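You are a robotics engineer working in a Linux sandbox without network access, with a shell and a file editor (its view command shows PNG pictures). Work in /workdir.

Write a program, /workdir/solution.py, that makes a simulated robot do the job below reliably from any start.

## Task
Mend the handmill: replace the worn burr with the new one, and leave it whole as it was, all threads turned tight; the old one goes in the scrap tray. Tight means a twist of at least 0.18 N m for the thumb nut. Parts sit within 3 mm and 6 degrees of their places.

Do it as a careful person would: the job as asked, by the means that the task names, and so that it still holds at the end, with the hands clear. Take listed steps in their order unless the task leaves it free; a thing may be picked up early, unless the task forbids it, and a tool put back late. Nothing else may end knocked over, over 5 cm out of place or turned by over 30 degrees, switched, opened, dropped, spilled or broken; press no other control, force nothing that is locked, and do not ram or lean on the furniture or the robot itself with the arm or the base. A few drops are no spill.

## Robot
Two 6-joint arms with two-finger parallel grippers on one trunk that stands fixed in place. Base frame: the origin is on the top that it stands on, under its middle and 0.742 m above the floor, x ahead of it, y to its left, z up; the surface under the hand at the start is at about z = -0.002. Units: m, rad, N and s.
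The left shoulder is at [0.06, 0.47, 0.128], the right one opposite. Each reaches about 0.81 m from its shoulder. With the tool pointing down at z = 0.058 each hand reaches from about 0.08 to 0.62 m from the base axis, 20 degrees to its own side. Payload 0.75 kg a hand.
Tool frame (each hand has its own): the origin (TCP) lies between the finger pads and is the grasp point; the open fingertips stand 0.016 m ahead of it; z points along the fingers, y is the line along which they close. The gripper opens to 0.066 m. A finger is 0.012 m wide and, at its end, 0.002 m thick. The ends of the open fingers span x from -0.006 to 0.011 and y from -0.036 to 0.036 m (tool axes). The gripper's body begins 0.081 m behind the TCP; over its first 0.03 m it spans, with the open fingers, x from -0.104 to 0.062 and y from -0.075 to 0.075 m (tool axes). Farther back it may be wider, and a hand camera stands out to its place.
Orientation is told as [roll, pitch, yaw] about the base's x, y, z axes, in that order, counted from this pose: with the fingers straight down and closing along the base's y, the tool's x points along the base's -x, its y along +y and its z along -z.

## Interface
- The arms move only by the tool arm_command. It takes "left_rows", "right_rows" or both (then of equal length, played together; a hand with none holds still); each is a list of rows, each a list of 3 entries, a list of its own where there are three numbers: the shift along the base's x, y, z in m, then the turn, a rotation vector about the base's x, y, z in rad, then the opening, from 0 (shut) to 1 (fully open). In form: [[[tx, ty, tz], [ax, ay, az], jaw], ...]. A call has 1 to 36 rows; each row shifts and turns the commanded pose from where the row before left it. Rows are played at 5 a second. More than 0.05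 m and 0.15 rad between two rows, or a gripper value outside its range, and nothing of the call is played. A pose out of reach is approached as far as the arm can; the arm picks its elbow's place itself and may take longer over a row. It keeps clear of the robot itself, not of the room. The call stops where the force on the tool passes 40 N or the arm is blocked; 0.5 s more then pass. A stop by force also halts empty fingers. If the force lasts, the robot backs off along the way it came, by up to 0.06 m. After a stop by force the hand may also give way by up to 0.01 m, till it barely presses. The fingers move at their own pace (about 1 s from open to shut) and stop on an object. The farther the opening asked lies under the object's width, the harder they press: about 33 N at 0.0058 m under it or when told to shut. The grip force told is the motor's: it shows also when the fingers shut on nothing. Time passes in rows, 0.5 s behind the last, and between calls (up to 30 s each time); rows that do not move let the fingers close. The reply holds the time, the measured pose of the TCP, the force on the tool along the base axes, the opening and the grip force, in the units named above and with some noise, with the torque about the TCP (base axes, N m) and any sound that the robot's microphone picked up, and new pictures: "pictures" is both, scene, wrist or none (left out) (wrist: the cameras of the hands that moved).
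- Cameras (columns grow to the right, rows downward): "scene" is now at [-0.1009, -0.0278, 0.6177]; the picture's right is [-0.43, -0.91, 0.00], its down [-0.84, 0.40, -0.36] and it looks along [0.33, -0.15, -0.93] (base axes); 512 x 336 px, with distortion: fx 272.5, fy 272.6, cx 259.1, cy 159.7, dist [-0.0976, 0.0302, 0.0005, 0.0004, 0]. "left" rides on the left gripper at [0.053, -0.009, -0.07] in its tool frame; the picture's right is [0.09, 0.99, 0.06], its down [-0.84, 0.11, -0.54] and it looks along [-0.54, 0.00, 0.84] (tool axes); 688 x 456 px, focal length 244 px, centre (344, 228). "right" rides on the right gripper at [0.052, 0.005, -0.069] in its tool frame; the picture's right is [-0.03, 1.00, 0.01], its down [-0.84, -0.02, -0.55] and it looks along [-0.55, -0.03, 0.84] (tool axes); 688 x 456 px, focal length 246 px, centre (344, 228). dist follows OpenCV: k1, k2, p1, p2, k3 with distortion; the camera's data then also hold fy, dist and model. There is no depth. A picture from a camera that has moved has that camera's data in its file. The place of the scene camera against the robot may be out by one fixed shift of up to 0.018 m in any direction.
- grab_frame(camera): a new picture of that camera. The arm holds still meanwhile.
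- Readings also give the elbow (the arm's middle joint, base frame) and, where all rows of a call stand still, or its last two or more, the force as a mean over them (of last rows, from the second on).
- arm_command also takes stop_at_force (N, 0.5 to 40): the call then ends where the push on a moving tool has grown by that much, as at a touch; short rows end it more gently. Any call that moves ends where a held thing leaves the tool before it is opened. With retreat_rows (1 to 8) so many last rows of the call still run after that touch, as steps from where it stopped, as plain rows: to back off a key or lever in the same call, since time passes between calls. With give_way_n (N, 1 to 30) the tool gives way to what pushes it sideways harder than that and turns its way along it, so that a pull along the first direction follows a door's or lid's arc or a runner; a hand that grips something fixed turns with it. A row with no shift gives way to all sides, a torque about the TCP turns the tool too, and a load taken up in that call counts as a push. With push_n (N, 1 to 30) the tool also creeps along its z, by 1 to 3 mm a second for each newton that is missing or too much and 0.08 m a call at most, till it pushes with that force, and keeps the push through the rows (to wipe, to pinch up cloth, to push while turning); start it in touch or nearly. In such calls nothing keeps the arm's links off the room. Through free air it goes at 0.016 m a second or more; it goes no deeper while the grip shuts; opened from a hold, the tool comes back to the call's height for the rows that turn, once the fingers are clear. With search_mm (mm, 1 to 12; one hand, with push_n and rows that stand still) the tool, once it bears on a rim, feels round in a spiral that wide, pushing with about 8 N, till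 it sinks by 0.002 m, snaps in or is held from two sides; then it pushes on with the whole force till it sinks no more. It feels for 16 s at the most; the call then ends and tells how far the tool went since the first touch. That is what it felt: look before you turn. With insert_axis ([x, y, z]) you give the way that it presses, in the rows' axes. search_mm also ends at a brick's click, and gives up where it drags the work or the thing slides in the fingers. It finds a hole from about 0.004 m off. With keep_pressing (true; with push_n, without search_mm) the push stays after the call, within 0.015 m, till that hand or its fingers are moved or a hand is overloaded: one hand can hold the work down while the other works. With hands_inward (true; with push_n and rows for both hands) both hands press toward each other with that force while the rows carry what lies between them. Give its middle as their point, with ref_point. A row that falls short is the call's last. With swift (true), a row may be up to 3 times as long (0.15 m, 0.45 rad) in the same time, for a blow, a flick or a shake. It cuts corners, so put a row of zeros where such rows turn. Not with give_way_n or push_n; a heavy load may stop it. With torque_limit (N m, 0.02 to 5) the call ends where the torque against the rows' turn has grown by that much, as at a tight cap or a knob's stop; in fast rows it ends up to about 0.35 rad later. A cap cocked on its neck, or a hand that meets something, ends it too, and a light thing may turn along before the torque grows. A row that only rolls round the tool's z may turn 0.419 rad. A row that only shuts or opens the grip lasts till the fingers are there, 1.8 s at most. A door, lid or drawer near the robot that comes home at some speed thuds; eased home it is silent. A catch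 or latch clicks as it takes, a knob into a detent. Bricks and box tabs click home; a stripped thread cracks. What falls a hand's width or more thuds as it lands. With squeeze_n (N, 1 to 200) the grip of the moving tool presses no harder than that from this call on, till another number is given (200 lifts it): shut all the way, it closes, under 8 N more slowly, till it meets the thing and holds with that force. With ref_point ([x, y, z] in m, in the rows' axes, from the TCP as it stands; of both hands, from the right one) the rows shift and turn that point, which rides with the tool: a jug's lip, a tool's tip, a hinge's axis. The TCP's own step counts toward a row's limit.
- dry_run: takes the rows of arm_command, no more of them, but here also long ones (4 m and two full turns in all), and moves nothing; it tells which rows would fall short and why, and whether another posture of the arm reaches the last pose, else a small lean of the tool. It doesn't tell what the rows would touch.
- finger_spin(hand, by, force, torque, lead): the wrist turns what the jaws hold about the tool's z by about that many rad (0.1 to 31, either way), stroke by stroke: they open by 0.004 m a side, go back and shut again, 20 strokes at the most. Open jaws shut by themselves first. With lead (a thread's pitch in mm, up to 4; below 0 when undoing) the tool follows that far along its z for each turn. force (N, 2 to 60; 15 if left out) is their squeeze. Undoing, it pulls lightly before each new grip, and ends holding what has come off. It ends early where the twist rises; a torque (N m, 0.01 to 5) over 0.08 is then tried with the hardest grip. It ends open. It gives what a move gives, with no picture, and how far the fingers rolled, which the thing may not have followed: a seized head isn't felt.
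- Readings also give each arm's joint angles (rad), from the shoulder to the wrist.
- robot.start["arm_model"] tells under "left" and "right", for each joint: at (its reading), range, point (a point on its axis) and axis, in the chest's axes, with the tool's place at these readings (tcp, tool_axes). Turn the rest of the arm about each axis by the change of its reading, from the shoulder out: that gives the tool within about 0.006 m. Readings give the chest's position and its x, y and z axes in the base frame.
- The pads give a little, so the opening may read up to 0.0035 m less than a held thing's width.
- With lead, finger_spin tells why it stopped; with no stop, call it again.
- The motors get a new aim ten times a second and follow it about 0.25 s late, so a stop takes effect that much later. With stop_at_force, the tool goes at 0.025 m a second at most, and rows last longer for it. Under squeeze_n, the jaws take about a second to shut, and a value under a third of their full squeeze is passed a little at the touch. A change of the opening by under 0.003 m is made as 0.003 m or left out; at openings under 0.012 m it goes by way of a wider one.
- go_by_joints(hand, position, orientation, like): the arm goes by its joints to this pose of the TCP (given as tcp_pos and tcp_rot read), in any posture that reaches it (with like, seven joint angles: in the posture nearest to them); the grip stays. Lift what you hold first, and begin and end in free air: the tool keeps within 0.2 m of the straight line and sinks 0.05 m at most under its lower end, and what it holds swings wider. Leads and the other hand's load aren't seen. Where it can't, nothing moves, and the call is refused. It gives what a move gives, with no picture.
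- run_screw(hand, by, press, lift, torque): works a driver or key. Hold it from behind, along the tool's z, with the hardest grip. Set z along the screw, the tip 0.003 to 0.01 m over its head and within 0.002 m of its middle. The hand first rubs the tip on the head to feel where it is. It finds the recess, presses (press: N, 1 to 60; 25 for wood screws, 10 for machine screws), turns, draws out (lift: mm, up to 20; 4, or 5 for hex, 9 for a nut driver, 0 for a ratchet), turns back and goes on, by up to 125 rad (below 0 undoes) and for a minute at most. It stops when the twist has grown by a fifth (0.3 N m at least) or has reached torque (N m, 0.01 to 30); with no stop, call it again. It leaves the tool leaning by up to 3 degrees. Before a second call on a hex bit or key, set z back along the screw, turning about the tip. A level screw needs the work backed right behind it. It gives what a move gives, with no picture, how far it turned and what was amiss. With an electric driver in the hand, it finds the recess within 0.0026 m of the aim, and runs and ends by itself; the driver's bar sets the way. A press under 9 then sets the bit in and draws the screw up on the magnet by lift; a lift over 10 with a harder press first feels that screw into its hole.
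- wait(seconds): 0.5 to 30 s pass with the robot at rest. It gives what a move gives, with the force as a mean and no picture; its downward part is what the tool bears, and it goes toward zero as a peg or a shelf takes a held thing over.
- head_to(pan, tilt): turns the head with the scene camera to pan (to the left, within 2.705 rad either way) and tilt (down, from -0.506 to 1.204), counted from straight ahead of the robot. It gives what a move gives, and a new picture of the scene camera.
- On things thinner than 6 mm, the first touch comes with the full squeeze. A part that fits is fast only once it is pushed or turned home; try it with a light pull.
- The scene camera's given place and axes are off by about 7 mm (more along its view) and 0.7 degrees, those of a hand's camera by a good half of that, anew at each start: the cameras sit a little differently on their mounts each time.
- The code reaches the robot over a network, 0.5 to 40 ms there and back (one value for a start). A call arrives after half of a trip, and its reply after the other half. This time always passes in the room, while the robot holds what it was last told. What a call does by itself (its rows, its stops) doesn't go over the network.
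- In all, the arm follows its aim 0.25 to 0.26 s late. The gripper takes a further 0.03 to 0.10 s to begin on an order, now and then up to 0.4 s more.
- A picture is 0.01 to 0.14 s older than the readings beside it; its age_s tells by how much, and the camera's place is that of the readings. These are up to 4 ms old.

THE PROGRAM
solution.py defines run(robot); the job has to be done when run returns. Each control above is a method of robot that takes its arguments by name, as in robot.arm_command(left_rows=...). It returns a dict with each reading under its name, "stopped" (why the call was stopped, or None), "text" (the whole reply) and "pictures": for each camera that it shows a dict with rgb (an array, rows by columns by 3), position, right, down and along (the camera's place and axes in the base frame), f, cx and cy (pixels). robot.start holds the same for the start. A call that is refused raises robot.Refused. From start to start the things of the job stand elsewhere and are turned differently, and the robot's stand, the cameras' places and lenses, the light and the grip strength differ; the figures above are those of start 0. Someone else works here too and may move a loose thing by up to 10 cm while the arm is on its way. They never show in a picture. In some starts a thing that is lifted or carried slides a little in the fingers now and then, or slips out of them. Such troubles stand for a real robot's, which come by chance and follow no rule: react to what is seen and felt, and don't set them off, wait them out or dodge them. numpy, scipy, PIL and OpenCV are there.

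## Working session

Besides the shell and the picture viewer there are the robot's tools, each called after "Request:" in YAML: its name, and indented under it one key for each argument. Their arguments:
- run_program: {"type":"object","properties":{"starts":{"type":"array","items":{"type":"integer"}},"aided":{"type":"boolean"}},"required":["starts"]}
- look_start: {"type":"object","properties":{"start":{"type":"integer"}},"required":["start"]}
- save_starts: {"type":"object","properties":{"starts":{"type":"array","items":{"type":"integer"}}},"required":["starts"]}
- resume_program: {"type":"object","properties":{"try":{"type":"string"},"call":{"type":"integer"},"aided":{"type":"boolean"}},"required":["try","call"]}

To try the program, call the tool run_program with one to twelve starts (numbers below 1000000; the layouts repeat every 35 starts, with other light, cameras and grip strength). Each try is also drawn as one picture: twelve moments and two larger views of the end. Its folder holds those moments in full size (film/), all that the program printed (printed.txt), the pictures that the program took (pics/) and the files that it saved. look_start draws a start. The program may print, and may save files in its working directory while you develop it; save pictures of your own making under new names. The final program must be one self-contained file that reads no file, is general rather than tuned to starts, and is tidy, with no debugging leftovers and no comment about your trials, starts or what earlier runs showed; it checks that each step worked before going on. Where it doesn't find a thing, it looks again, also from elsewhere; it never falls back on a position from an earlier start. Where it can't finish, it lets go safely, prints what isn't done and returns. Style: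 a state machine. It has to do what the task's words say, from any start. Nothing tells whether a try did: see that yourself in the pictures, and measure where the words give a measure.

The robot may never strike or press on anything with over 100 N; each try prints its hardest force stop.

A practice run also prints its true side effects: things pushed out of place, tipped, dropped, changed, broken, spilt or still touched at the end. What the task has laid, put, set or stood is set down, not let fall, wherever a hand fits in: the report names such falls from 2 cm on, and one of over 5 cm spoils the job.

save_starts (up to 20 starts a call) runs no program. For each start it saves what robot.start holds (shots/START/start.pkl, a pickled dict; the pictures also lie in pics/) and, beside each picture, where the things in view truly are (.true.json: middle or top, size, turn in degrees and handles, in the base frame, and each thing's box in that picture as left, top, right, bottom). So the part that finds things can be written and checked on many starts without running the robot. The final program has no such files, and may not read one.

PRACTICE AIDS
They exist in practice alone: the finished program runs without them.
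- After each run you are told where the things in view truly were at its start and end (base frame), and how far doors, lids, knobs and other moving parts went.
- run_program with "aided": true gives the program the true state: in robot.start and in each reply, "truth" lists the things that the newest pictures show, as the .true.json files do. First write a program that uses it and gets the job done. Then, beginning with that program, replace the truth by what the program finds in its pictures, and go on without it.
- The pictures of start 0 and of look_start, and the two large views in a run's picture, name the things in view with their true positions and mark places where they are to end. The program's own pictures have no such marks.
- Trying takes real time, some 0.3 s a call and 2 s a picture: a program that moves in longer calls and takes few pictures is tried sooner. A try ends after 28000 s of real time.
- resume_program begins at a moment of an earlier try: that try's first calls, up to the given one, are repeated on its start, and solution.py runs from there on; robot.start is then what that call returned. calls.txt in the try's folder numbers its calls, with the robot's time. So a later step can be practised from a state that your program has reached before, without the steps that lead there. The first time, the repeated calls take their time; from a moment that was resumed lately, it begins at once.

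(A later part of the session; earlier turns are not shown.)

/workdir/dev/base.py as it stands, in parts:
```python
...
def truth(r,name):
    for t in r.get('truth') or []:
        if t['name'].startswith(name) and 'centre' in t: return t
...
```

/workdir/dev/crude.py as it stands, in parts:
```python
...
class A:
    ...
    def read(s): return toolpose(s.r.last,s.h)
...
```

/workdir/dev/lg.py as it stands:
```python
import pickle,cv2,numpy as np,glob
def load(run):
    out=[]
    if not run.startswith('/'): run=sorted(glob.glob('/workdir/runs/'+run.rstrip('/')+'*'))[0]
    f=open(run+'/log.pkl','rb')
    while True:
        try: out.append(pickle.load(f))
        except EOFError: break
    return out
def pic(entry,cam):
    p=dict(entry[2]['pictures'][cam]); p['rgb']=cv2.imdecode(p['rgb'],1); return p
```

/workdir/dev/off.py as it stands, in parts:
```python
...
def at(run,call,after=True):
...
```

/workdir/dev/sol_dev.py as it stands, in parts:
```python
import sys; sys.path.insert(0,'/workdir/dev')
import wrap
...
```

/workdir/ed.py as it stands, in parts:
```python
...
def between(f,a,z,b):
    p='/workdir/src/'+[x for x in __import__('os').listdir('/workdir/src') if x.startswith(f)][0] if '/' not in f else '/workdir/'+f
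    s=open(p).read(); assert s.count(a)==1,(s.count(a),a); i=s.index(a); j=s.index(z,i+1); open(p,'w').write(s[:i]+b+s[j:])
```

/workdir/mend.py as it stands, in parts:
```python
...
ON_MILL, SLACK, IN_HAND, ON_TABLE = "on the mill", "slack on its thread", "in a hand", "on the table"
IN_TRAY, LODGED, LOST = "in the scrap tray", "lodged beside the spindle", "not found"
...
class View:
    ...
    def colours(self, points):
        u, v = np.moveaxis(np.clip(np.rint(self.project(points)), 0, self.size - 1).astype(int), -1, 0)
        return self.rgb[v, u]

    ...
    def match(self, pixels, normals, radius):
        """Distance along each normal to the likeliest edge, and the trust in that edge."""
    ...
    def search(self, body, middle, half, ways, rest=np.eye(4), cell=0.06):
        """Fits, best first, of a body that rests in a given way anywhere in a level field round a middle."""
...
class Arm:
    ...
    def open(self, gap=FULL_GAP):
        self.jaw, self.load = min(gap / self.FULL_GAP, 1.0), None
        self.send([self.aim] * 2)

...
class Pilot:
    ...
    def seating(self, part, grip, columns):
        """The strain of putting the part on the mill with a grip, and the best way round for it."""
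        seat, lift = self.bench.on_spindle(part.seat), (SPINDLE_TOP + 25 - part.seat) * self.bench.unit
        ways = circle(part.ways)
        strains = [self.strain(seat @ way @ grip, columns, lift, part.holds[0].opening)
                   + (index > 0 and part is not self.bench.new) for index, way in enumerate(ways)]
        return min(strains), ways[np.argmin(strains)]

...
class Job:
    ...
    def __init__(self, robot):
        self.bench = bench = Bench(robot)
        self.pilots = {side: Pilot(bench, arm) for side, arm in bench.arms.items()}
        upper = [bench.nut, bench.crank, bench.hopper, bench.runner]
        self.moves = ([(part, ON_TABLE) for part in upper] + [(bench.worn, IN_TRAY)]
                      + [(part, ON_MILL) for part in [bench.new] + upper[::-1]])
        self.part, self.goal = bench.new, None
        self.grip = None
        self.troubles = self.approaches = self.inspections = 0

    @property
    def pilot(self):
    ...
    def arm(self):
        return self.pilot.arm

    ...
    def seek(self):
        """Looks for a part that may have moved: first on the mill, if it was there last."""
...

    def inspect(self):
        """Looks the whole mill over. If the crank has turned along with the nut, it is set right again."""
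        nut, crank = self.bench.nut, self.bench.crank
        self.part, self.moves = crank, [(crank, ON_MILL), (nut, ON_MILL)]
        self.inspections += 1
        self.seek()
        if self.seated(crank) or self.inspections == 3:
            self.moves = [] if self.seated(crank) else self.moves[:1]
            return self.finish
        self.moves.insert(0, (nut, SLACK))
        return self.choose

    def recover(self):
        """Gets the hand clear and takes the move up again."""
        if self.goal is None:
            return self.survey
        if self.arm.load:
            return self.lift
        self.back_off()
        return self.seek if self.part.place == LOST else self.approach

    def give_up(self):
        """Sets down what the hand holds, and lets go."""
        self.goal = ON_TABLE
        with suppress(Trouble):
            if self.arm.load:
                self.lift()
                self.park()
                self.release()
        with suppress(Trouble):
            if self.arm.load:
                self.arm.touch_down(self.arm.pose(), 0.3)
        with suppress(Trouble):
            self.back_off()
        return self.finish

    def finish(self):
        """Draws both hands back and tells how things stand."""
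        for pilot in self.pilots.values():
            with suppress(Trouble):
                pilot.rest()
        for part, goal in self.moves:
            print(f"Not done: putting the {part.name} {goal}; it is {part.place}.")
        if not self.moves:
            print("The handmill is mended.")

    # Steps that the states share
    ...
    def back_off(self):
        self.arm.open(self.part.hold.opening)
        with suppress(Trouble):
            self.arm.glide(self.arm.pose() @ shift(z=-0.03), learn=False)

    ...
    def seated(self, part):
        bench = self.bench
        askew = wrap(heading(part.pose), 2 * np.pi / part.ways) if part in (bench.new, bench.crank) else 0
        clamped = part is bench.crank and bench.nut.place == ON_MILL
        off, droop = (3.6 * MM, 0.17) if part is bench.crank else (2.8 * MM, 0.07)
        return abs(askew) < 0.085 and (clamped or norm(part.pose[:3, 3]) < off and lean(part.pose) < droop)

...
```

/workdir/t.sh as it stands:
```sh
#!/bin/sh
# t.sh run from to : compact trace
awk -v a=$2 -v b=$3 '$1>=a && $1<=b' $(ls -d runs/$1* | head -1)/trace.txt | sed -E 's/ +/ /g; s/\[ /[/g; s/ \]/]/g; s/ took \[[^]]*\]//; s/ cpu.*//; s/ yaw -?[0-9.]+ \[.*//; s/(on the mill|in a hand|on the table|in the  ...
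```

```bash
cd /workdir && python3 - <<'E'
import sys; sys.path.insert(0,'/workdir'); from ed import *
between('f','''    def inspect(self):''','''    def give_up(self):''','''    def inspect(self):
        """Looks the whole mill over. If the crank has turned along with the nut, it is set right again."""
        nut, crank = self.bench.nut, self.bench.crank
        self.part = crank
        self.seek()
        self.inspections += 1
        self.mended = crank.place == ON_MILL and self.seated(crank)
        if self.mended or self.inspections == 3:
            return self.finish
        self.moves = [(nut, SLACK), (crank, ON_MILL), (nut, ON_MILL)]
        return self.choose

    def recover(self):
        """Gets the hand clear and takes the move up again."""
        if self.goal is None:
            return self.survey
        if self.arm.load:
            return self.lift
        self.back_off()
        if not self.moves:
            return self.inspect
        return self.seek if self.part.place == LOST else self.approach

''')
sub('f','''            print("The handmill is mended.")
''','''            print("The handmill is mended." if self.mended else "Not done: making the crank point the way it did.")
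''')
sub('f','''        self.troubles = self.approaches = self.inspections = 0
''','''        self.troubles = self.approaches = self.inspections = 0
        self.mended = False
''')
sub('e',"+ (index > 0 and part is not self.bench.new) for","+ 5 * (index > 0 and part is not self.bench.new) for")
E
sh build.sh; cat src/c_view.py; cp dev/sol_dev.py solution.py; rm -rf /tmp/src_040; cp -r src /tmp/src_040
```

```text
# ---------------------------------------------------------------------------- seeing

Fit = namedtuple("Fit", "pose quality weight")
NO_FIT = Fit(None, 0.0, None)


def ranked(fits):
    return sorted(fits, key=lambda fit: -fit.quality)


def camera_pose(picture):
    axes = squared_up([picture["right"], picture["down"], picture["along"]])
    return frame(axes, picture["position"])


def variations(pose, pivot, *choices):
    """The pose moved by every combination of turns and shifts along the pivot's axes."""
    steps = np.array(list(product(*[np.atleast_1d(choice) for choice in choices])), float)
    moves = np.tile(np.eye(4), (len(steps), 1, 1))
    moves[:, :3, :3], moves[:, :3, 3] = Rotation.from_rotvec(steps[:, :3]).as_matrix(), steps[:, 3:]
    return pivot @ moves @ inverse(pivot) @ pose


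class View:
    """A picture, the place of its camera, and the (body, pose) pairs that block its sight."""

    DIRECTIONS = 16

    def __init__(self, picture, pose, blockers=()):
        self.picture, self.pose, self.blockers = picture, pose, list(blockers)
        self.rgb = np.asarray(picture["rgb"], np.float32)
        self.size = np.array(self.rgb.shape[1::-1])

    @cached_property
    def slopes(self):
        """Products of the colour gradients, in units of what stands out from the grain."""
        smooth = cv2.GaussianBlur(self.rgb, (0, 0), 0.9)
        gx, gy = cv2.Sobel(smooth, -1, 1, 0) / 8, cv2.Sobel(smooth, -1, 0, 1) / 8
        light = (cv2.GaussianBlur(smooth.mean(2), (0, 0), 4) + 30) / 130
        slopes = np.dstack([(gx * gx).sum(2), (gx * gy).sum(2), (gy * gy).sum(2)])
        slopes /= light[..., None] ** 2
        grain = np.percentile(slopes[..., 0] + slopes[..., 2], 35)
        return slopes / np.float32(1.5 + 3 * grain)

    @staticmethod
    def across(slopes, nx, ny):
        """How strong an edge is whose normal is (nx, ny)."""
        xx, xy, yy = np.moveaxis(slopes, -1, 0)
        return np.sqrt(np.maximum(5 * (xx * nx * nx + 2 * xy * nx * ny + yy * ny * ny) - 4 * (xx + yy), 0))

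    @cached_property
    def edge_maps(self):
        maps = []
        for angle in np.arange(self.DIRECTIONS, dtype=np.float32) * np.pi / self.DIRECTIONS:
            strength = self.across(self.slopes, -np.sin(angle), np.cos(angle)) ** 2
            maps.append(np.pad(cv2.GaussianBlur(strength / (strength + 3), (0, 0), 1.0), 1))
        return np.array(maps)

    def project(self, points):
        local = apply(inverse(self.pose), points)
        depth = np.maximum(local[..., 2], 1e-3)
        x, y = np.clip(local[..., 0] / depth, -9, 9), np.clip(local[..., 1] / depth, -9, 9)
        lens = self.picture
        if lens.get("dist") is not None:
            k1, k2, p1, p2, k3 = lens["dist"]
            rr = x * x + y * y
            gain = 1 + rr * (k1 + rr * (k2 + rr * k3))
            gain = np.where(rr < 3, gain, 1)
            x, y = (x * gain + 2 * p1 * x * y + p2 * (rr + 2 * x * x),
                    y * gain + 2 * p2 * x * y + p1 * (rr + 2 * y * y))
        return np.stack([x * lens["f"] + lens["cx"] - 0.5,
                         y * (lens.get("fy") or lens["f"]) + lens["cy"] - 0.5], -1)

    def shows(self, points):
        pixels = self.project(points)
        seen = np.all((pixels > 3) & (pixels < self.size - 4), axis=1)
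        for body, pose in self.blockers:
            back = inverse(pose)
            seen &= ~body.hides(apply(back, points), apply(back, self.pose[:3, 3]))
        return seen

    def colours(self, points):
        u, v = np.moveaxis(np.clip(np.rint(self.project(points)), 0, self.size - 1).astype(int), -1, 0)
        return self.rgb[v, u]

    def outline(self, body, pose):
        eye = apply(inverse(pose), self.pose[:3, 3])
        points, tangents = body.edges(eye)
        seen = np.flatnonzero(~body.hides(points, eye) & self.shows(apply(pose, points)))
        cells = self.project(apply(pose, points[seen])) // 2.5 @ [1, 1000]
        seen = seen[np.sort(np.unique(cells, return_index=True)[1])]
        return points[seen], tangents[seen]

    def scores(self, body, pose, poses, most=160):
        """How well the picture bears out the body at each of many poses near one pose."""
        points, tangents = self.outline(body, pose)
        if len(points) < 15:
            return np.zeros(len(poses))
        some = np.linspace(0, len(points) - 1, min(most, len(points))).astype(int)
        ends = np.array([points[some], points[some] + MM * tangents[some]])[:, None]
        scores = []
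        for batch in np.array_split(poses, len(poses) // 1000 + 1):
            pixels, ahead = self.project(ends @ batch[:, :3, :3].transpose(0, 2, 1) + batch[:, None, :3, 3])
            dx, dy = np.moveaxis(ahead - pixels, -1, 0)
            direction = np.rint(np.arctan2(dy, dx) * self.DIRECTIONS / np.pi).astype(int) % self.DIRECTIONS
            u, v = np.moveaxis(np.clip(pixels + 1.5, 0, self.size + 1).astype(int), -1, 0)
            scores.append(self.edge_maps[direction, v, u].sum(1) / (len(some) + 10))
        return np.concatenate(scores)

    def match(self, pixels, normals, radius):
        """Distance along each normal to the likeliest edge, and the trust in that edge."""
        steps = span(radius + 1, 0.5)
        places = (pixels[:, None] + steps[:, None] * normals[:, None]).astype(np.float32)
        strength = self.across(cv2.remap(self.slopes, places, None, cv2.INTER_CUBIC),
                               normals[:, :1], normals[:, 1:])
        before, at, after = strength[:, :-2], strength[:, 1:-1], strength[:, 2:]
        trust = ((at >= before) & (at > after) & (at > 1)) * at / (at + 3)
        best = np.arange(len(at)), np.argmax(trust * np.exp(-(steps[1:-1] / radius) ** 2), axis=1)
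        bend = np.minimum(before[best] - 2 * at[best] + after[best], -1e-6)
        return steps[1:-1][best[1]] + np.clip((before[best] - after[best]) / bend, -1, 1) / 4, trust[best]

    def refine(self, body, pose, expected, pivot, spread, radii=(5, 4, 3, 2, 2, 1.5)):
        """Pulls the body's outline onto the picture's edges. It is taken to lie near the expected
        pose: within spread, three turns and three shifts along the pivot's axes."""
        prior = 0.5 / np.square(spread)
        for radius in radii:
            points, tangents = self.outline(body, pose)
            if len(points) < 15:
                return NO_FIT
            places = apply(pose, points)
            pixels = self.project(places)
            normals = (self.project(apply(pose, points + 1e-5 * tangents)) - pixels) @ [[0, 1], [-1, 0]]
            normals /= norm(normals, axis=1, keepdims=True) + 1e-12
            distance, trust = self.match(pixels, normals, radius)
            motions = [np.cross(axis, places - pivot[:3, 3]) for axis in pivot[:3, :3].T] + list(pivot[:3, :3].T)
            slope = np.array([((self.project(places + 1e-5 * motion) - pixels) * normals).sum(1) / 1e-5
                              for motion in motions])
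            astray = offset(inverse(pivot) @ pose @ inverse(expected) @ pivot, np.eye(4))
            left = distance
            for _ in range(5):
                weighted = slope * trust / (1 + (left / (0.5 * radius)) ** 2) ** 2
                weight = weighted @ slope.T
                step = np.linalg.solve(weight + np.diag(prior), weighted @ distance - prior * astray)
                left = distance - step @ slope
            pose = pivot @ moved(np.eye(4), step) @ inverse(pivot) @ pose
        borne_out = np.minimum(2 * trust, 1) * (abs(left) < 1)
        return Fit(pose, borne_out.sum() / (len(points) + 10), weight)

    def fit(self, body, expected, pivot, spread, poses, tries=3):
        """Refines the expected pose and the likeliest of many others, and returns the best."""
        scores = self.scores(body, expected, poses)
        return ranked(self.refine(body, pose, expected, pivot, spread)
                      for pose in [expected, *poses[np.argsort(-scores)[:tries * tries:tries]]])[0]

    def best(self, body, pose, *choices, rest=np.eye(4)):
        poses = variations(pose @ rest, pose, *choices)
        scores = self.scores(body, pose @ rest, poses)
        return Fit(poses[scores.argmax()] @ inverse(rest), scores.max(), None)

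    def search(self, body, middle, half, ways, rest=np.eye(4), cell=0.06):
        """Fits, best first, of a body that rests in a given way anywhere in a level field round a middle."""
        if lean(rest):
            core, yaws, slack = body, np.arange(36) * np.pi / 18, 0.1
        else:
            round_pieces = [(piece, at) for piece, at in body.pieces if isinstance(piece, Turned) and not at[0]]
            core, yaws, slack = Body(round_pieces, body.unit), [0], 0.015
        step = max(1.2 * norm(middle - self.pose[:3, 3]) / self.picture["f"], (2 if lean(rest) else 1.3) * MM)
        around, near = span(cell / 2 + step, step), span(step, step)
        places = [self.best(core, shift(*middle + [x, y, 0]) @ turn(z=yaw), 0, 0, 0, around, around, 0, rest=rest)
                  for x, y, yaw in product(span(half[0], cell), span(half[1], cell), yaws)]
        fits = []
        for place in ranked(places)[:8]:
            pose = ranked(self.best(body, place.pose @ turn(z=yaw), 0, 0, span(0.4, 0.05), near, near, near, rest=rest)
                          for yaw in np.arange(0, 6.28 / ways / len(yaws), np.pi / 4))[0].pose
            fits.append(self.refine(body, pose @ rest, pose @ rest, pose, [slack, slack, 0.1, 0.01, 0.01, 3 * step]))
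        return ranked(fits)


class TableMap:
    """The top of the table as a view shows it, cell by cell."""

    CELL = 0.004

    def __init__(self, view, level):
        x, y = np.meshgrid(np.arange(-0.08, 0.56, self.CELL), span(0.52, self.CELL), indexing="ij")
        self.points = np.dstack([x, y, 0 * x + level])
        self.seen = view.shows(self.points.reshape(-1, 3)).reshape(x.shape)
        red, green, blue = np.moveaxis(np.log(cv2.medianBlur(view.colours(self.points), 3) + 8), -1, 0)
        self.redness = red - green
        self.tint = np.dstack([red - green, 0.5 * (blue - green), 0.15 * (red + green)])
        self.middle = self.seen & (abs(x - 0.17) < 0.17) & (abs(y) < 0.33)
        self.own_tint = np.median(self.tint[self.middle], axis=0)

    def ring(self, inner, outer):
        radius = np.hypot(*np.meshgrid(*[span(outer, self.CELL)] * 2))
        return np.uint8((radius >= inner) & (radius <= outer))

    def near(self, pose, radius):
        return norm(self.points[..., :2] - pose[:2, 3], axis=2) < radius

    def without_specks(self, cells, radius):
        return cv2.morphologyEx(np.uint8(cells), cv2.MORPH_OPEN, self.ring(0, radius)) > 0

    def depth(self, cells):
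        """How far each of the cells lies from their border."""
        return self.CELL * cv2.distanceTransform(np.uint8(cells), cv2.DIST_L2, 5)

    @cached_property
    def bare(self):
        """The cells of the large stretches that have the table's own, even colour."""
        alike = norm(self.tint - self.own_tint, axis=2) < 0.2
        even = norm(cv2.morphologyEx(self.tint, cv2.MORPH_GRADIENT, np.ones((3, 3))), axis=2) < 0.075
        plain = self.without_specks(self.seen & alike & even, 0.006)
        count, labels = cv2.connectedComponents(np.uint8(plain))
        sizes = np.bincount(labels[self.middle & plain], minlength=count)
        return sizes[labels] > 0.1 * sizes.max()

    def mean(self, values, mask):
        """The mean of the seen values under a mask round each cell, and the share that is seen."""
        total, share = (cv2.filter2D(np.float32(cells), -1, mask / mask.sum(), borderType=cv2.BORDER_CONSTANT)
                        for cells in (values * self.seen, self.seen))
        return total / (share + 1e-3), share

    def changes(self, before):
        """Middles of the patches that look other than in an earlier map, the plainest first."""
        was = (before.tint - before.own_tint) * (self.depth(before.seen) > 0.008)[..., None]
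        now = self.tint - self.own_tint
        changed = (np.minimum(norm(now - was, axis=2), 2 * norm(now, axis=2)) > 0.12) & (self.depth(self.seen) > 0.008)
        while True:
            share = np.multiply(*self.mean(changed, self.ring(0, 0.02)))
            if share.max() < 0.1:
                return
            patch = self.near(shift(*self.points.reshape(-1, 3)[share.argmax()]), 0.07)
            yield self.points[patch & changed].mean(0)[:2]
            changed &= ~patch

    def tray(self):
        """The pose of the tray, told by three sides of its red rim at least, or None."""
        x, y = np.meshgrid(*[span(0.1, self.CELL)] * 2, indexing="ij")
        fits = []
        for yaw in span(np.pi / 2, 0.08):
            u, v = x * np.cos(yaw) + y * np.sin(yaw), y * np.cos(yaw) - x * np.sin(yaw)
            beyond = np.array([u - 0.057, v - 0.048, -u - 0.057, -v - 0.048])
            contrasts = []
            for side in range(4):
                (rim, share), (around, _) = (
                    self.mean(self.redness, (beyond.argmax(0) == side) & (abs(beyond[side] - out) < 0.005))
                    for out in (-0.004, 0.011))
                contrasts.append((rim - np.maximum(around, self.own_tint[0])) * (share > 0.25))
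            contrasts = np.sort(contrasts, axis=0)
            score = (contrasts[1] > 0.12) * contrasts.sum(0) * (self.points[..., 0] > -0.03)
            fits.append(Fit(shift(*self.points.reshape(-1, 3)[score.argmax()]) @ turn(z=yaw), score.max(), None))
        best = ranked(fits)[0]
        return best.pose if best.quality > 0.6 else None
```

Request:
run_program:
  starts: [101,104,107,110]
  aided: true

```text
start 101: the program ran to its end; ended at 936 s after 506 calls; force stops 0; side effects: none; picture: runs/040_start101/film.png
truly, at the start (base frame, m): new burr middle [0.211, -0.099, -0.003], turned -126.0 degrees; runner with its shaft middle [0.175, 0.076, 0.117], turned -95.0 degrees; brass hopper middle [0.175, 0.076, 0.099], turned -95.0 degrees; crank middle [0.172, 0.038, 0.168], turned -95.0 degrees; thumb nut middle [0.175, 0.076, 0.166], turned -95.0 degrees; scrap tray top [0.206, -0.319, -0.005], turned 135.0 degrees; sealed herb jar middle [0.487, -0.206, 0.067], turned -96.0 degrees; leaflet middle [0.433, 0.334, 0.122], turned -85.0 degrees; scrap tray middle [0.206, -0.319, 0.002], turned 135.0 degrees; sealed herb jar middle [0.521, -0.326, 0.067], turned -90.0 degrees
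truly, at the end (base frame, m): runner with its shaft middle [0.175, 0.076, 0.117], turned -95.0 degrees; brass hopper middle [0.176, 0.077, 0.099], turned -103.0 degrees; crank middle [0.171, 0.038, 0.168], turned -96.0 degrees; thumb nut middle [0.175, 0.076, 0.166], turned 169.0 degrees; worn burr middle [0.209, -0.317, 0.001], turned 29.0 degrees; scrap tray top [0.206, -0.319, -0.005], turned 135.0 degrees; leaflet middle [0.433, 0.334, 0.122], turned -85.0 degrees; scrap tray middle [0.206, -0.319, 0.002], turned 135.0 degrees; sealed herb jar middle [0.455, -0.457, 0.067], turned -74.0 degrees; sealed herb jar middle [0.521, -0.326, 0.067], turned -90.0 degrees; sealed herb jar middle [0.487, -0.206, 0.067], turned -96.0 degrees
The thumb nut took a twist of 0.33 N m.
The handmill is mended.

start 104: the program ran to its end; ended at 1156 s after 576 calls; force stops 0; side effects: none; picture: runs/040_start104/film.png
truly, at the start (base frame, m): new burr middle [0.263, -0.246, 0.005], turned 168.0 degrees; runner with its shaft middle [0.172, 0.05, 0.138], turned -91.0 degrees; brass hopper middle [0.172, 0.05, 0.117], turned -91.0 degrees; crank middle [0.171, 0.007, 0.193], turned -91.0 degrees; thumb nut middle [0.172, 0.05, 0.193], turned 89.0 degrees; scrap tray top [0.139, -0.307, 0.002], turned -108.0 degrees; leaflet middle [0.389, 0.265, 0.122], turned -73.0 degrees; sealed herb jar middle [0.481, -0.346, 0.073], turned -32.0 degrees; sealed herb jar middle [0.533, -0.173, 0.073], turned -116.0 degrees; scrap tray middle [0.139, -0.307, 0.008], turned -108.0 degrees; sealed herb jar middle [0.498, -0.489, 0.073], turned -62.0 degrees
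truly, at the end (base frame, m): runner with its shaft middle [0.172, 0.049, 0.138], turned -89.0 degrees; brass hopper middle [0.172, 0.05, 0.117], turned -101.0 degrees; crank middle [0.172, 0.007, 0.194], turned -91.0 degrees; thumb nut middle [0.172, 0.05, 0.192], turned 148.0 degrees; worn burr middle [0.139, -0.304, 0.008], turned 0.0 degrees; scrap tray top [0.139, -0.307, 0.002], turned -108.0 degrees; leaflet middle [0.389, 0.265, 0.122], turned -73.0 degrees; scrap tray middle [0.139, -0.307, 0.008], turned -108.0 degrees; sealed herb jar middle [0.481, -0.346, 0.073], turned -32.0 degrees; sealed herb jar middle [0.498, -0.489, 0.073], turned -62.0 degrees
Trouble: the new burr is not to be seen.
The thumb nut took a twist of 0.32 N m.
The handmill is mended.

start 107: the program ran to its end; ended at 1011 s after 560 calls; force stops 0; side effects: none; picture: runs/040_start107/film.png
truly, at the start (base frame, m): new burr middle [0.135, -0.15, 0.003], turned -140.0 degrees; runner with its shaft middle [0.122, 0.082, 0.124], turned -91.0 degrees; brass hopper middle [0.122, 0.082, 0.105], turned -91.0 degrees; crank middle [0.121, 0.042, 0.174], turned -91.0 degrees; thumb nut middle [0.122, 0.082, 0.174], turned 164.0 degrees; scrap tray top [0.01, -0.249, 0.001], turned -86.0 degrees; sealed herb jar middle [0.473, -0.173, 0.069], turned -133.0 degrees; sealed herb jar middle [0.493, -0.297, 0.069], turned -86.0 degrees; leaflet middle [0.419, 0.331, 0.136], turned -102.0 degrees; sealed herb jar middle [0.467, -0.439, 0.069], turned -101.0 degrees; scrap tray middle [0.01, -0.249, 0.007], turned -86.0 degrees
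truly, at the end (base frame, m): runner with its shaft middle [0.122, 0.082, 0.124], turned -90.0 degrees; brass hopper middle [0.122, 0.08, 0.105], turned -92.0 degrees; crank middle [0.121, 0.044, 0.175], turned -92.0 degrees; thumb nut middle [0.122, 0.082, 0.173], turned -1.0 degrees; worn burr middle [0.009, -0.25, 0.007], turned 134.0 degrees; scrap tray top [0.01, -0.249, 0.001], turned -86.0 degrees; leaflet middle [0.419, 0.331, 0.136], turned -102.0 degrees; sealed herb jar middle [0.467, -0.439, 0.069], turned -101.0 degrees; sealed herb jar middle [0.493, -0.297, 0.069], turned -86.0 degrees; scrap tray middle [0.01, -0.249, 0.007], turned -86.0 degrees; sealed herb jar middle [0.473, -0.173, 0.069], turned -133.0 degrees
Trouble: the new burr is not where it was.
The thumb nut took a twist of 0.34 N m.
The handmill is mended.

start 110: the program ran to its end; ended at 975 s after 557 calls; force stops 0; side effects: none; picture: runs/040_start110/film.png
truly, at the start (base frame, m): new burr middle [0.148, -0.167, 0.005], turned 56.0 degrees; runner with its shaft middle [0.2, 0.046, 0.127], turned -94.0 degrees; brass hopper middle [0.2, 0.046, 0.108], turned -94.0 degrees; crank middle [0.197, 0.007, 0.179], turned -94.0 degrees; thumb nut middle [0.2, 0.046, 0.176], turned -94.0 degrees; scrap tray top [0.076, -0.285, 0.003], turned -89.0 degrees; sealed herb jar middle [0.527, -0.231, 0.07], turned -117.0 degrees; leaflet middle [0.469, 0.243, 0.14], turned -77.0 degrees; sealed herb jar middle [0.51, -0.351, 0.07], turned -49.0 degrees; scrap tray middle [0.076, -0.285, 0.01], turned -89.0 degrees; sealed herb jar middle [0.508, -0.472, 0.07], turned -106.0 degrees
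truly, at the end (base frame, m): runner with its shaft middle [0.199, 0.046, 0.127], turned -92.0 degrees; brass hopper middle [0.199, 0.044, 0.108], turned -98.0 degrees; crank middle [0.197, 0.007, 0.178], turned -94.0 degrees; thumb nut middle [0.2, 0.046, 0.176], turned 86.0 degrees; worn burr middle [0.077, -0.284, 0.009], turned 46.0 degrees; scrap tray top [0.076, -0.285, 0.003], turned -89.0 degrees; leaflet middle [0.469, 0.243, 0.14], turned -77.0 degrees; scrap tray middle [0.076, -0.285, 0.01], turned -89.0 degrees; sealed herb jar middle [0.51, -0.351, 0.07], turned -49.0 degrees; sealed herb jar middle [0.508, -0.472, 0.07], turned -106.0 degrees; sealed herb jar middle [0.527, -0.231, 0.07], turned -117.0 degrees
Trouble: the crank is not on its seat.
The thumb nut took a twist of 0.33 N m.
The handmill is mended.
```

```bash
cd /workdir && export OMP_NUM_THREADS=1; cat > /tmp/q7.py <<'E'
import sys,re,os; sys.path.insert(0,'/workdir/dev')
from lg import *; from base import truth
np.set_printoptions(precision=1,suppress=True)
for d in sorted(glob.glob('/workdir/runs/'+sys.argv[1]+'*')):
    if 'mended' not in open(d+'/printed.txt').read(): continue
    L=load(d); o=[]
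    for n in ('brass','runner'):
        t0=truth(L[0][2],n)
        t=next(t for l in L[::-1] if (t:=truth(l[2],n)))
        if t0: o.append(f"{n} {(np.array(t['centre'])-t0['centre'])*1e3} t{t['tilt']}")
    st=None
    for l in open(d+'/trace.txt'):
        m=re.match(r'\d+ ([A-Z_]+) (.*?) clock',l)
        if m: st=m[1]
        m=re.search(r'(hopper|runner|new burr|crank) on the mill q\S+ d \[.*?\] \[(.*?)\]',l)
        if m and st=='CHECK': o.append(m[1][:3]+' '+' '.join(m[2].split()))
    print(os.path.basename(d).ljust(12),*o,sep=' | ')
E
python3 /tmp/q7.py 0[34][0148]
```

```text
030_start12  | brass [ 0. -1.  0.] t0 | runner [ 0. -1.  0.] t0 | new -0.3 0.1 -1.1 | run 0.1 -0.3 -0.7 | hop 1. 0.2 0.2 | cra -0.7 -0.6 1.5
030_start13  | brass [ 0. -1.  0.] t0 | runner [0. 0. 0.] t0 | new 0.3 0.1 -1. | run -0.3 -0.2 -1. | hop 1.2 0.2 0.2 | cra -0.7 0.1 1.6
030_start17  | brass [ 0. -1.  0.] t0 | runner [1. 0. 0.] t0 | new -0.2 0.5 -1. | run 0.1 0.3 -0.5 | hop 1.3 0.2 0.2 | cra -0.5 -0.4 1.1 | cra -0.2 0.2 0.3
030_start18  | brass [ 1. -2.  0.] t0 | runner [ 1. -1.  0.] t0 | new 0.1 -0.5 -0.9 | run 0. -0.1 -0.5 | hop 1.4 0.2 0.1 | cra 0.5 0.1 1.1
030_start19  | brass [ 0. -1.  0.] t0 | runner [0. 0. 0.] t0 | new -0.2 0.7 -0.9 | run -0.9 -0.6 -2.1 | hop 1. 0.1 0.1 | cra -0.4 -0.2 0.9
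030_start21  | brass [0. 0. 0.] t0 | runner [0. 0. 0.] t0 | new -0.1 0.3 -0.7 | run -0.3 0.3 -1. | hop 0.4 0.2 -0.2 | cra -0.3 0.2 1.4
030_start22  | brass [ 0. -1.  0.] t0 | runner [ 0. -1.  0.] t0 | new 0.3 -0.4 -1. | run -0.4 0.7 -1. | hop 0.8 0.1 -0.1 | cra 0. 0.4 0.9
030_start23  | brass [ 0. -1.  0.] t0 | runner [ 0. -1.  0.] t0 | new 0.4 -0.4 -1.2 | run -0.3 -0.3 -1.5 | hop 0.9 0.5 0.1 | cra 0.1 0.5 1.4
030_start24  | brass [ 0. -1.  0.] t0 | runner [1. 0. 0.] t0 | new 0.1 -0.6 -1.2 | run -0.7 0.5 -1. | hop 1. 0.7 0. | cra -0.2 0.7 1.2
030_start28  | brass [ 0. -2.  0.] t0 | runner [ 0. -1.  0.] t0 | new 0.5 -0.3 -1.1 | run 0.2 -0.6 -0.5 | hop 1.7 0.9 -0.1 | cra -0.3 0.7 1.6
031_start14  | brass [0. 0. 0.] t0 | runner [0. 1. 0.] t0 | new 0.3 0.1 -0.5 | run -1.1 -0. -1.1 | hop 0.2 -0.3 -0.1 | cra -0.9 0.1 0.8
031_start20  | brass [ 0. -1.  0.] t0 | runner [0. 0. 0.] t0 | new 0.8 -0.4 -1.3 | run -0.6 0.5 -1.4 | hop 1.2 0. 0.8 | cra -0.3 0.2 2.1
031_start25  | brass [ 0. -1.  0.] t0 | runner [ 0. -1.  0.] t0 | new 0.4 -0. -0.8 | run -0.8 0.2 -2.3 | hop 0.8 -0.5 0.2 | cra -0.2 0.3 1.3
031_start26  | brass [ 0. -1.  0.] t0 | runner [0. 0. 0.] t0 | new -0. 0.3 -1. | run -0.7 0.3 -1.4 | hop 1.4 0.9 0.2 | cra 0.2 0.5 0.2
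031_start8   | brass [ 0. -2.  0.] t0 | runner [-1.  0.  0.] t0 | new -0.2 0.3 -1. | run -0.1 -0.5 -1. | hop 1.7 0.4 0. | cra -0.3 -0.3 1.2
034_start31  | brass [0. 1. 0.] t0 | runner [1. 0. 0.] t0 | new 0.4 0.3 -0.7 | run -0.6 0.2 -1.3 | hop -0.2 -0.5 0.3 | cra 0.2 -0.1 0.9 | cra 0.3 0.3 -0.4
034_start34  | brass [1. 0. 0.] t0 | runner [0. 1. 0.] t0 | new 0.4 -0.3 -1. | run -0.8 -0.4 -0.6 | hop 0.7 1.3 -0. | cra -1.2 -0.2 1.4
038_start36  | brass [ 0. -1.  0.] t0 | runner [1. 0. 0.] t0 | new 0.1 0.3 -1.1 | run -1.3 0.1 -1.2 | hop 1.2 0.6 0.1 | cra -0.6 0.5 1.
038_start45  | brass [1. 0. 0.] t0 | runner [0. 0. 0.] t0 | new 0.3 0. -0.8 | run -0.6 -0.3 -1.2 | hop 0.5 0.6 0. | cra 0.3 -0.2 0.4
038_start64  | brass [ 0. -1.  0.] t0 | runner [ 0. -1.  0.] t0 | new -0.2 0.2 -0.8 | run -0.6 0.7 -1. | hop 1.1 0.5 0.2 | cra -0.2 0.4 1.5
040_start101 | brass [1. 1. 0.] t0 | runner [0. 0. 0.] t0 | new 0. 0.1 -1. | run -0.1 -0.6 -1. | hop 0. 0.4 0.1 | cra 0. -0.4 1.3
040_start104 | brass [0. 0. 0.] t0 | runner [ 0. -1.  0.] t0 | new 0. 0.1 -0.8 | run -1.4 -0.2 -1.5 | hop 0.2 -0.8 0.3 | cra -0.2 0.2 1.7
040_start107 | brass [ 0. -2.  0.] t0 | runner [0. 0. 0.] t0 | new -0.1 -0.6 -0.9 | run 0.2 -0.6 -1.1 | hop 1.3 -0.5 0.3 | cra -0.8 -0.4 1.4
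040_start110 | brass [-1. -2.  0.] t0 | runner [-1.  0.  0.] t0 | new 0.4 -0.3 -0.8 | run -1.3 0.3 -1.7 | hop 1.2 -0.2 0.1 | cra -1.1 -0.3 4.4 | cra -0.5 0. 0.8
```

```bash
cd /workdir && ./t.sh 040_start104 20 110 | grep -v "mill [lr]" | cut -c1-230 | head -70; grep -n -B12 -A12 "RECOVER" runs/040_start107/trace.txt | cut -c1-230
```

```text
30 tray [140. -300. 13.6] r[0. 0. 73.3]
32 tray [140. -304. 13.6] r[0. 0. 73.3]
33 cand new burr [] ([0.263, -0.246, 0.005], 0)
34 cand new burr [] ([0.263, -0.246, 0.005], 0)
35 cand new burr [] ([0.263, -0.246, 0.005], 0)
35 face right 0.293 0.05
37 cand new burr [] ([0.263, -0.246, 0.005], 0)
37 cand new burr [] ([0.263, -0.246, 0.005], 0)
37 cand new burr [] ([0.263, -0.246, 0.005], 0)
39 face left 0.211 0.165
41 cand new burr [(0.26, array([131.3, 106.8, -5.2]), 0)] ([0.263, -0.246, 0.005], 0)
41 cand new burr [] ([0.263, -0.246, 0.005], 0)
41 cand new burr [] ([0.263, -0.246, 0.005], 0)
41 face left 0.077 0.123
43 cand new burr [(0.32, array([214.6, 106.5, -4.1]), 0)] ([0.263, -0.246, 0.005], 0)
43 cand new burr [] ([0.263, -0.246, 0.005], 0)
43 cand new burr [(0.35, array([33.9, 45.7, 26.1]), 87), (0.21, array([-1.8, 58.1, 22.3]), 86)] ([0.263, -0.246, 0.005], 0)
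44 face right 0.075 -0.018
46 cand new burr [(0.31, array([-77.9, 85.4, -7.2]), 0)] ([0.263, -0.246, 0.005], 0)
46 cand new burr [(0.43, array([53.6, -14.6, 26.]), 91), (0.41, array([53.7, -15. , 26.4]), 90)] ([0.263, -0.246, 0.005], 0)
46 cand new burr [(0.43, array([17.6, 24.9, 25.5]), 90), (0.43, array([12.1, 28. , 22.7]), 88)] ([0.263, -0.246, 0.005], 0)
46 face right 0.209 -0.063
48 cand new burr [] ([0.263, -0.246, 0.005], 0)
48 cand new burr [] ([0.263, -0.246, 0.005], 0)
48 cand new burr [] ([0.263, -0.246, 0.005], 0)
49 face left 0.1 0.27
51 cand new burr [] ([0.263, -0.246, 0.005], 0)
51 cand new burr [] ([0.263, -0.246, 0.005], 0)
51 cand new burr [] ([0.263, -0.246, 0.005], 0)
51 face left 0.28 0.3
53 cand new burr [] ([0.263, -0.246, 0.005], 0)
53 cand new burr [] ([0.263, -0.246, 0.005], 0)
53 cand new burr [] ([0.263, -0.246, 0.005], 0)
54 face right 0.1 -0.27
56 cand new burr [] ([0.263, -0.246, 0.005], 0)
56 cand new burr [] ([0.263, -0.246, 0.005], 0)
56 cand new burr [(0.31, array([66.2, -355.5, 24.2]), 90), (0.3, array([65.9, -355.4, 22.7]), 90)] ([0.263, -0.246, 0.005], 0)
56 face right 0.33 -0.3
60 cand new burr [] ([0.263, -0.246, 0.005], 0)
60 cand new burr [] ([0.263, -0.246, 0.005], 0)
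60 cand new burr [] ([0.263, -0.246, 0.005], 0)
60 RECOVER new burr clock 210.4
60 SURVEY new burr clock 210.4
61 tray [128. -276. 14.9] r[0. 0. -18.3]
87 tray [140. -296. 13.] r[0. 0. 73.3]
89 tray [140. -300. 13.] r[0. 0. 73.3]
90 cand new burr [(0.52, array([266.2, -241.4, -9.6]), 0)] ([0.263, -0.246, 0.005], 0)
90 face right 0.266 -0.241
92 cand new burr [(0.68, array([267.1, -244.9, -2.4]), 0)] ([0.263, -0.246, 0.005], 0)
92 CHOOSE new burr clock 320.6
93 APPROACH thumb nut clock 325.4
98 thumb nut q0.68 d [-3.1 2.9 -0.1 0.1 0.2 0.2] [-0.2 0.1 0.2] r[-0.2 -0.2 -0.] ERR [0.2 0.2 -0.2] yaw 0 tilt 0/0
98 TAKE thumb nut clock 339.1
99 settle 1 [4.3 1. -4.3 -0.3 -0.1 -1.2]
101 thumb nut q0.75 d [-2.9 -11.9 -0.3 0.2 -0.3 0.4] [0.1 0.3 0.6] r[0.5 -0.3 -0.] ERR [0.2 -0.1 0.1] yaw 0 tilt 1/0
101 UNSCREW thumb nut clock 341.9
106 settle 5 [-1.5 2.8 -0.3 -0.5 -0.1 1.3]
107 shut 0.0299 32.7
109 screw False q6 2.739 twist -0.07 gap 0.0298 [2.2 0.1 13.6] [0.8 -3.5 0.3]
110 push [19.8 -1.9 1.1 -0.1 -0.1 -10.9] F [-1.6 3.3 -11.2] h 175.6
216-269    push [-2.  -0.7 -4.2 -0.5 -0.2  2.4] F [-2.5 -1.9 12.5] h 4.0
217-270    push [ 1.  -2.2  1.3 -0.  -0.2  0.1] F [ 1.1 -1.  -0.9] h 4.1
218-270 RELEASE worn burr clock 523.0 cpu 75 wall 457
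219-271    push [ 2.3 -0.4 -3.1  0.   0.   0.1] F [-1.2  1.3  1.2] h 4.2
220-273 CHECK worn burr clock 526.7 cpu 75 wall 459
221-274    worn burr in the scrap tray q0.74 d [-8.7 -7.  -0.3 -0.2 -0.1  0. ] [  11.4 -252.5   -0.2] r[ -0.1   0.7 134.6] ERR [ 2.1 -0.3 -0.2] yaw 1 tilt 1/0
222-274    face right 0.012 -0.252
223-278    tray [  12.  -252.    13.7] r[  0.    0.  -87.1]
224-278 CHOOSE worn burr clock 536.6 cpu 77 wall 467
225-278 APPROACH new burr clock 536.6 cpu 77 wall 467
226-282    new burr on the table q0.07 d [0. 0. 0. 0. 0. 0.] [ 136.7 -152.8   -4.4] r[-0.  -0.2 40.2] ERR [ 3.5 64.3 -0.4] yaw 1 tilt 0/0
227-282    new burr on the table q0.32 d [0. 0. 0. 0. 0. 0.] [ 136.7 -152.8   -4.4] r[-0.  -0.2 40.2] ERR [ 3.5 64.3 -0.4] yaw 1 tilt 0/0
228:282 RECOVER new burr clock 546.5 cpu 79 wall 474
229-284    push [-4.8  9.9  1.6 -1.6 -2.1 -2.5] F [-1.3 -0.7 -2.6] h -0.1
230-284 SEEK new burr clock 550.0 cpu 79 wall 475
231-284    face right 0.137 -0.153
232-287    cand new burr [(0.71, array([ 135.9, -217.2,   -3.2]), 0), (0.22, array([ -7.8, -32.4,  -2.1]), 0)] ([0.133, -0.215, 0.003], 0)
233-287 APPROACH new burr clock 559.2 cpu 80 wall 480
234-292    new burr on the table q0.79 d [ 0.9 16.4 -4.7  0.2  1.6 -1.9] [ 136.1 -215.6   -5.1] r[ 0.4  0.4 39. ] ERR [ 2.9  1.5 -1.1] yaw -0 tilt 1/0
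235-292    turned over False 0.79
236-292 TAKE new burr clock 571.0 cpu 80 wall 487
237-293    settle 1 [-2.9 -1.   4.7  0.7  0.3  0.8]
238-295    new burr on the table q0.69 d [-1.7 -1.   2.8  0.4 -0.2  0.3] [ 136.4 -215.8   -4.9] r[ 0.3  0.4 39.2] ERR [ 3.3  1.3 -0.9] yaw 0 tilt 0/0
239-296    settle 1 [-3.9  1.2 -0.7 -0.  -0.6  0.6]
240-297    shut 0.0514 32.9
```

```bash
cd /workdir/dev && export OMP_NUM_THREADS=1; cat > /tmp/m1.py <<'E'
import sys; sys.path.insert(0,'/workdir/dev')
from off import *
ims=[]
for call in (32,89):
    job,b,view=at('040_start104',call)
    t=b.table; print(b.unit,[np.round(c,3) for c in b.bystanders if abs(c.x-.263)<.08 and abs(c.y+.246)<.08])
    im=view.colours(t.points).astype(np.uint8); m=im.copy(); m[t.bare]=m[t.bare]//2+np.uint8([0,100,0])
    for c in b.bystanders: m[int(round((c.x+.08)/.004)),int(round((c.y+.52)/.004))]=(255,0,0) if c.top>.1 else (0,0,255)
    ims.append(np.vstack([im[::-1,::-1],m[::-1,::-1]]))
cv2.imwrite('/workdir/pics/a.png',cv2.resize(np.hstack(ims),None,fx=2.6,fy=2.6,interpolation=cv2.INTER_NEAREST)[...,::-1])
E
python3 /tmp/m1.py; grep -n -B16 -A22 "RECOVER" ../runs/040_start110/trace.txt | grep -v "mill l"| cut -c1-200
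```

```text
0.0010727756285737523 [array([ 0.2, -0.3,  0. ,  0.2]), array([ 0.2, -0.2,  0. ,  0.2]), array([ 0.2, -0.2,  0. ,  0.2]), array([ 0.3, -0.3,  0. ,  0.2]), array([ 0.3, -0.2,  0. ,  0.2]), array([ 0.3, -0.2,  0. ,  0.2]), array([ 0.3, -0.2,  0. ,  0.2]), array([ 0.3, -0.3,  0. ,  0.2]), array([ 0.3, -0.2,  0. ,  0.2]), array([ 0.3, -0.2,  0. ,  0.2]), array([ 0.3, -0.2,  0. ,  0.2]), array([ 0.3, -0.3,  0. ,  0.2]), array([ 0.3, -0.2,  0. ,  0.2]), array([ 0.3, -0.2,  0. ,  0.2])]
0.0010733812931162366 []
321-384 MOUNT crank clock 702.2 cpu 91 wall 604
322-389    settle 2 [-1.9  2.9  5.4  1.  -0.5 -2.1]
323-390    crank in a hand q0.76 d [-0.4 -1.1  0.  -0.  -0.  -0.1] [30.4  0.1 11.7] r[-179.8  -11.2  179.9] ERR [ 0.6  0.5 -0.2] yaw -1 tilt 0/0
324-390    slide crank [-3.9 -3.9 -0.6  1.5  0.1  3.3]
325-391    settle 1 [0.7 2.7 6.4 0.4 0.7 0.2]
326-392    push [ 2.7  1.6  8.4  0.3 -0.6  1.3] F [ 0.9 -1.   2. ] h 172.4
327-394    settle 2 [-0.3  1.8  2.9 -0.5 -0.6 -1.2]
328-395    crank in a hand q0.75 d [ 2.   0.2 -0.1  0.   0.   0.1] [30.5  0.1 11.6] r[-179.8  -11.3  179.9] ERR [0.1 0.4 0. ] yaw 0 tilt 0/0
329-395    slide crank [-3.6 -1.9 -0.5  1.6  0.2  3.3]
330-401    settle 6 [-0.7 -2.7  0.2  0.4 -0.1 -0.4]
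331-402    push [-5.4  0.5  4.2  0.1 -1.3  5.2] F [0.4 1.2 5.6] h 166.1
332-403 ALIGN crank clock 730.7 cpu 92 wall 631
333-403 RELEASE crank clock 730.7 cpu 92 wall 631
334-404    push [ 3.1  1.8 -0.4 -0.4  0.5 -0.2] F [-0.1  2.5 -2.7] h 159.9
335-406 CHECK crank clock 734.7 cpu 92 wall 635
336-407    crank on the mill q0.81 d [218.5 -14.3  -4.7   0.1   1.    6.1] [-1.1 -0.3  4.4] r[ 0.2 12.7  1.4] ERR [-0.2  0.4 -0.2] yaw -1 tilt 13/13
337:407 RECOVER crank clock 734.7 cpu 93 wall 637
338-409    push [ 3.2  3.5 -2.4 -1.3  0.6 -0.4] F [-0.5  0.3 -3.5] h 166.2
339-409 APPROACH crank clock 738.9 cpu 93 wall 639
340-412    crank on the mill q0.83 d [ 1.7 -1.9  0.3 -0.  -0.2  0.2] [-0.9 -0.3  4.6] r[ 0.3 12.8  1.5] ERR [-0.2  0.2 -0.1] yaw -0 tilt 13/13
341-412 TAKE crank clock 741.1 cpu 95 wall 642
342-413    settle 1 [-4.  -0.6  3.4  0.3 -0.1  2.2]
343-415    crank on the mill q0.79 d [-1.   0.3 -0.5  0.3  0.1  0.1] [-1.1 -0.   4.7] r[ 0.3 12.7  1.4] ERR [0.1 0.3 0.1] yaw -1 tilt 13/13
344-416    settle 1 [-1.7  0.2  5.7 -0.1 -0.2 -0.4]
345-417    shut 0.012 32.7
346-417 LIFT crank clock 748.6 cpu 95 wall 648
347-418    push [17.3  5.7 -9.3 -1.4  2.8 -7.2] F [-0.5 -0.2 -3.1] h 196.1
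348-420    settle 2 [-2.2  0.2 -8.  -0.5 -0.9 -1.6]
349-421    crank in a hand q0.74 d [-2.2 -0.4 -5.8  0.2 -0.4 -0.5] [29.6  0.3  0.5] r[-179.5  -23.9 -179.8] ERR [-0.   0.1 -0.4] yaw -0 tilt 13/13
350-421    slide crank [ -8.5 217.9   6.5   2.9   0.2  -2.4]
351-421 MOUNT crank clock 752.8 cpu 96 wall 653
352-425    settle 1 [ 1.5  1.2 -4.2 -0.5  0.4 -1. ]
353-426    crank in a hand q0.70 d [ 1.   5.7  0.7 -0.  -0.1  0. ] [29.6  0.2  0.5] r[-179.8  -24.  -179.8] ERR [ 0.2  0.4 -0.1] yaw -0 tilt 0/1
354-426    slide crank [ -3.2 218.6   4.    2.8   0.2  -2.4]
355-432    settle 6 [-1.  -3.9  1.8  0.4 -0.  -0.2]
356-433    push [ 4.3  0.2  5.6 -0.   1.2 -0.7] F [ 0.6 -0.8  1.2] h 170.4
357-435    settle 2 [ 1.4  4.2 -1.7 -1.2  0.2 -0.9]
358-436    crank in a hand q0.70 d [-0.7  1.3  1.  -0.  -0.  -0.1] [29.6  0.2  0.6] r[-179.9  -23.9 -179.9] ERR [0.4 0.2 0.2] yaw -0 tilt 0/0
359-436    slide crank [ -2.3 217.9   2.7   2.8   0.1  -2.4]
```

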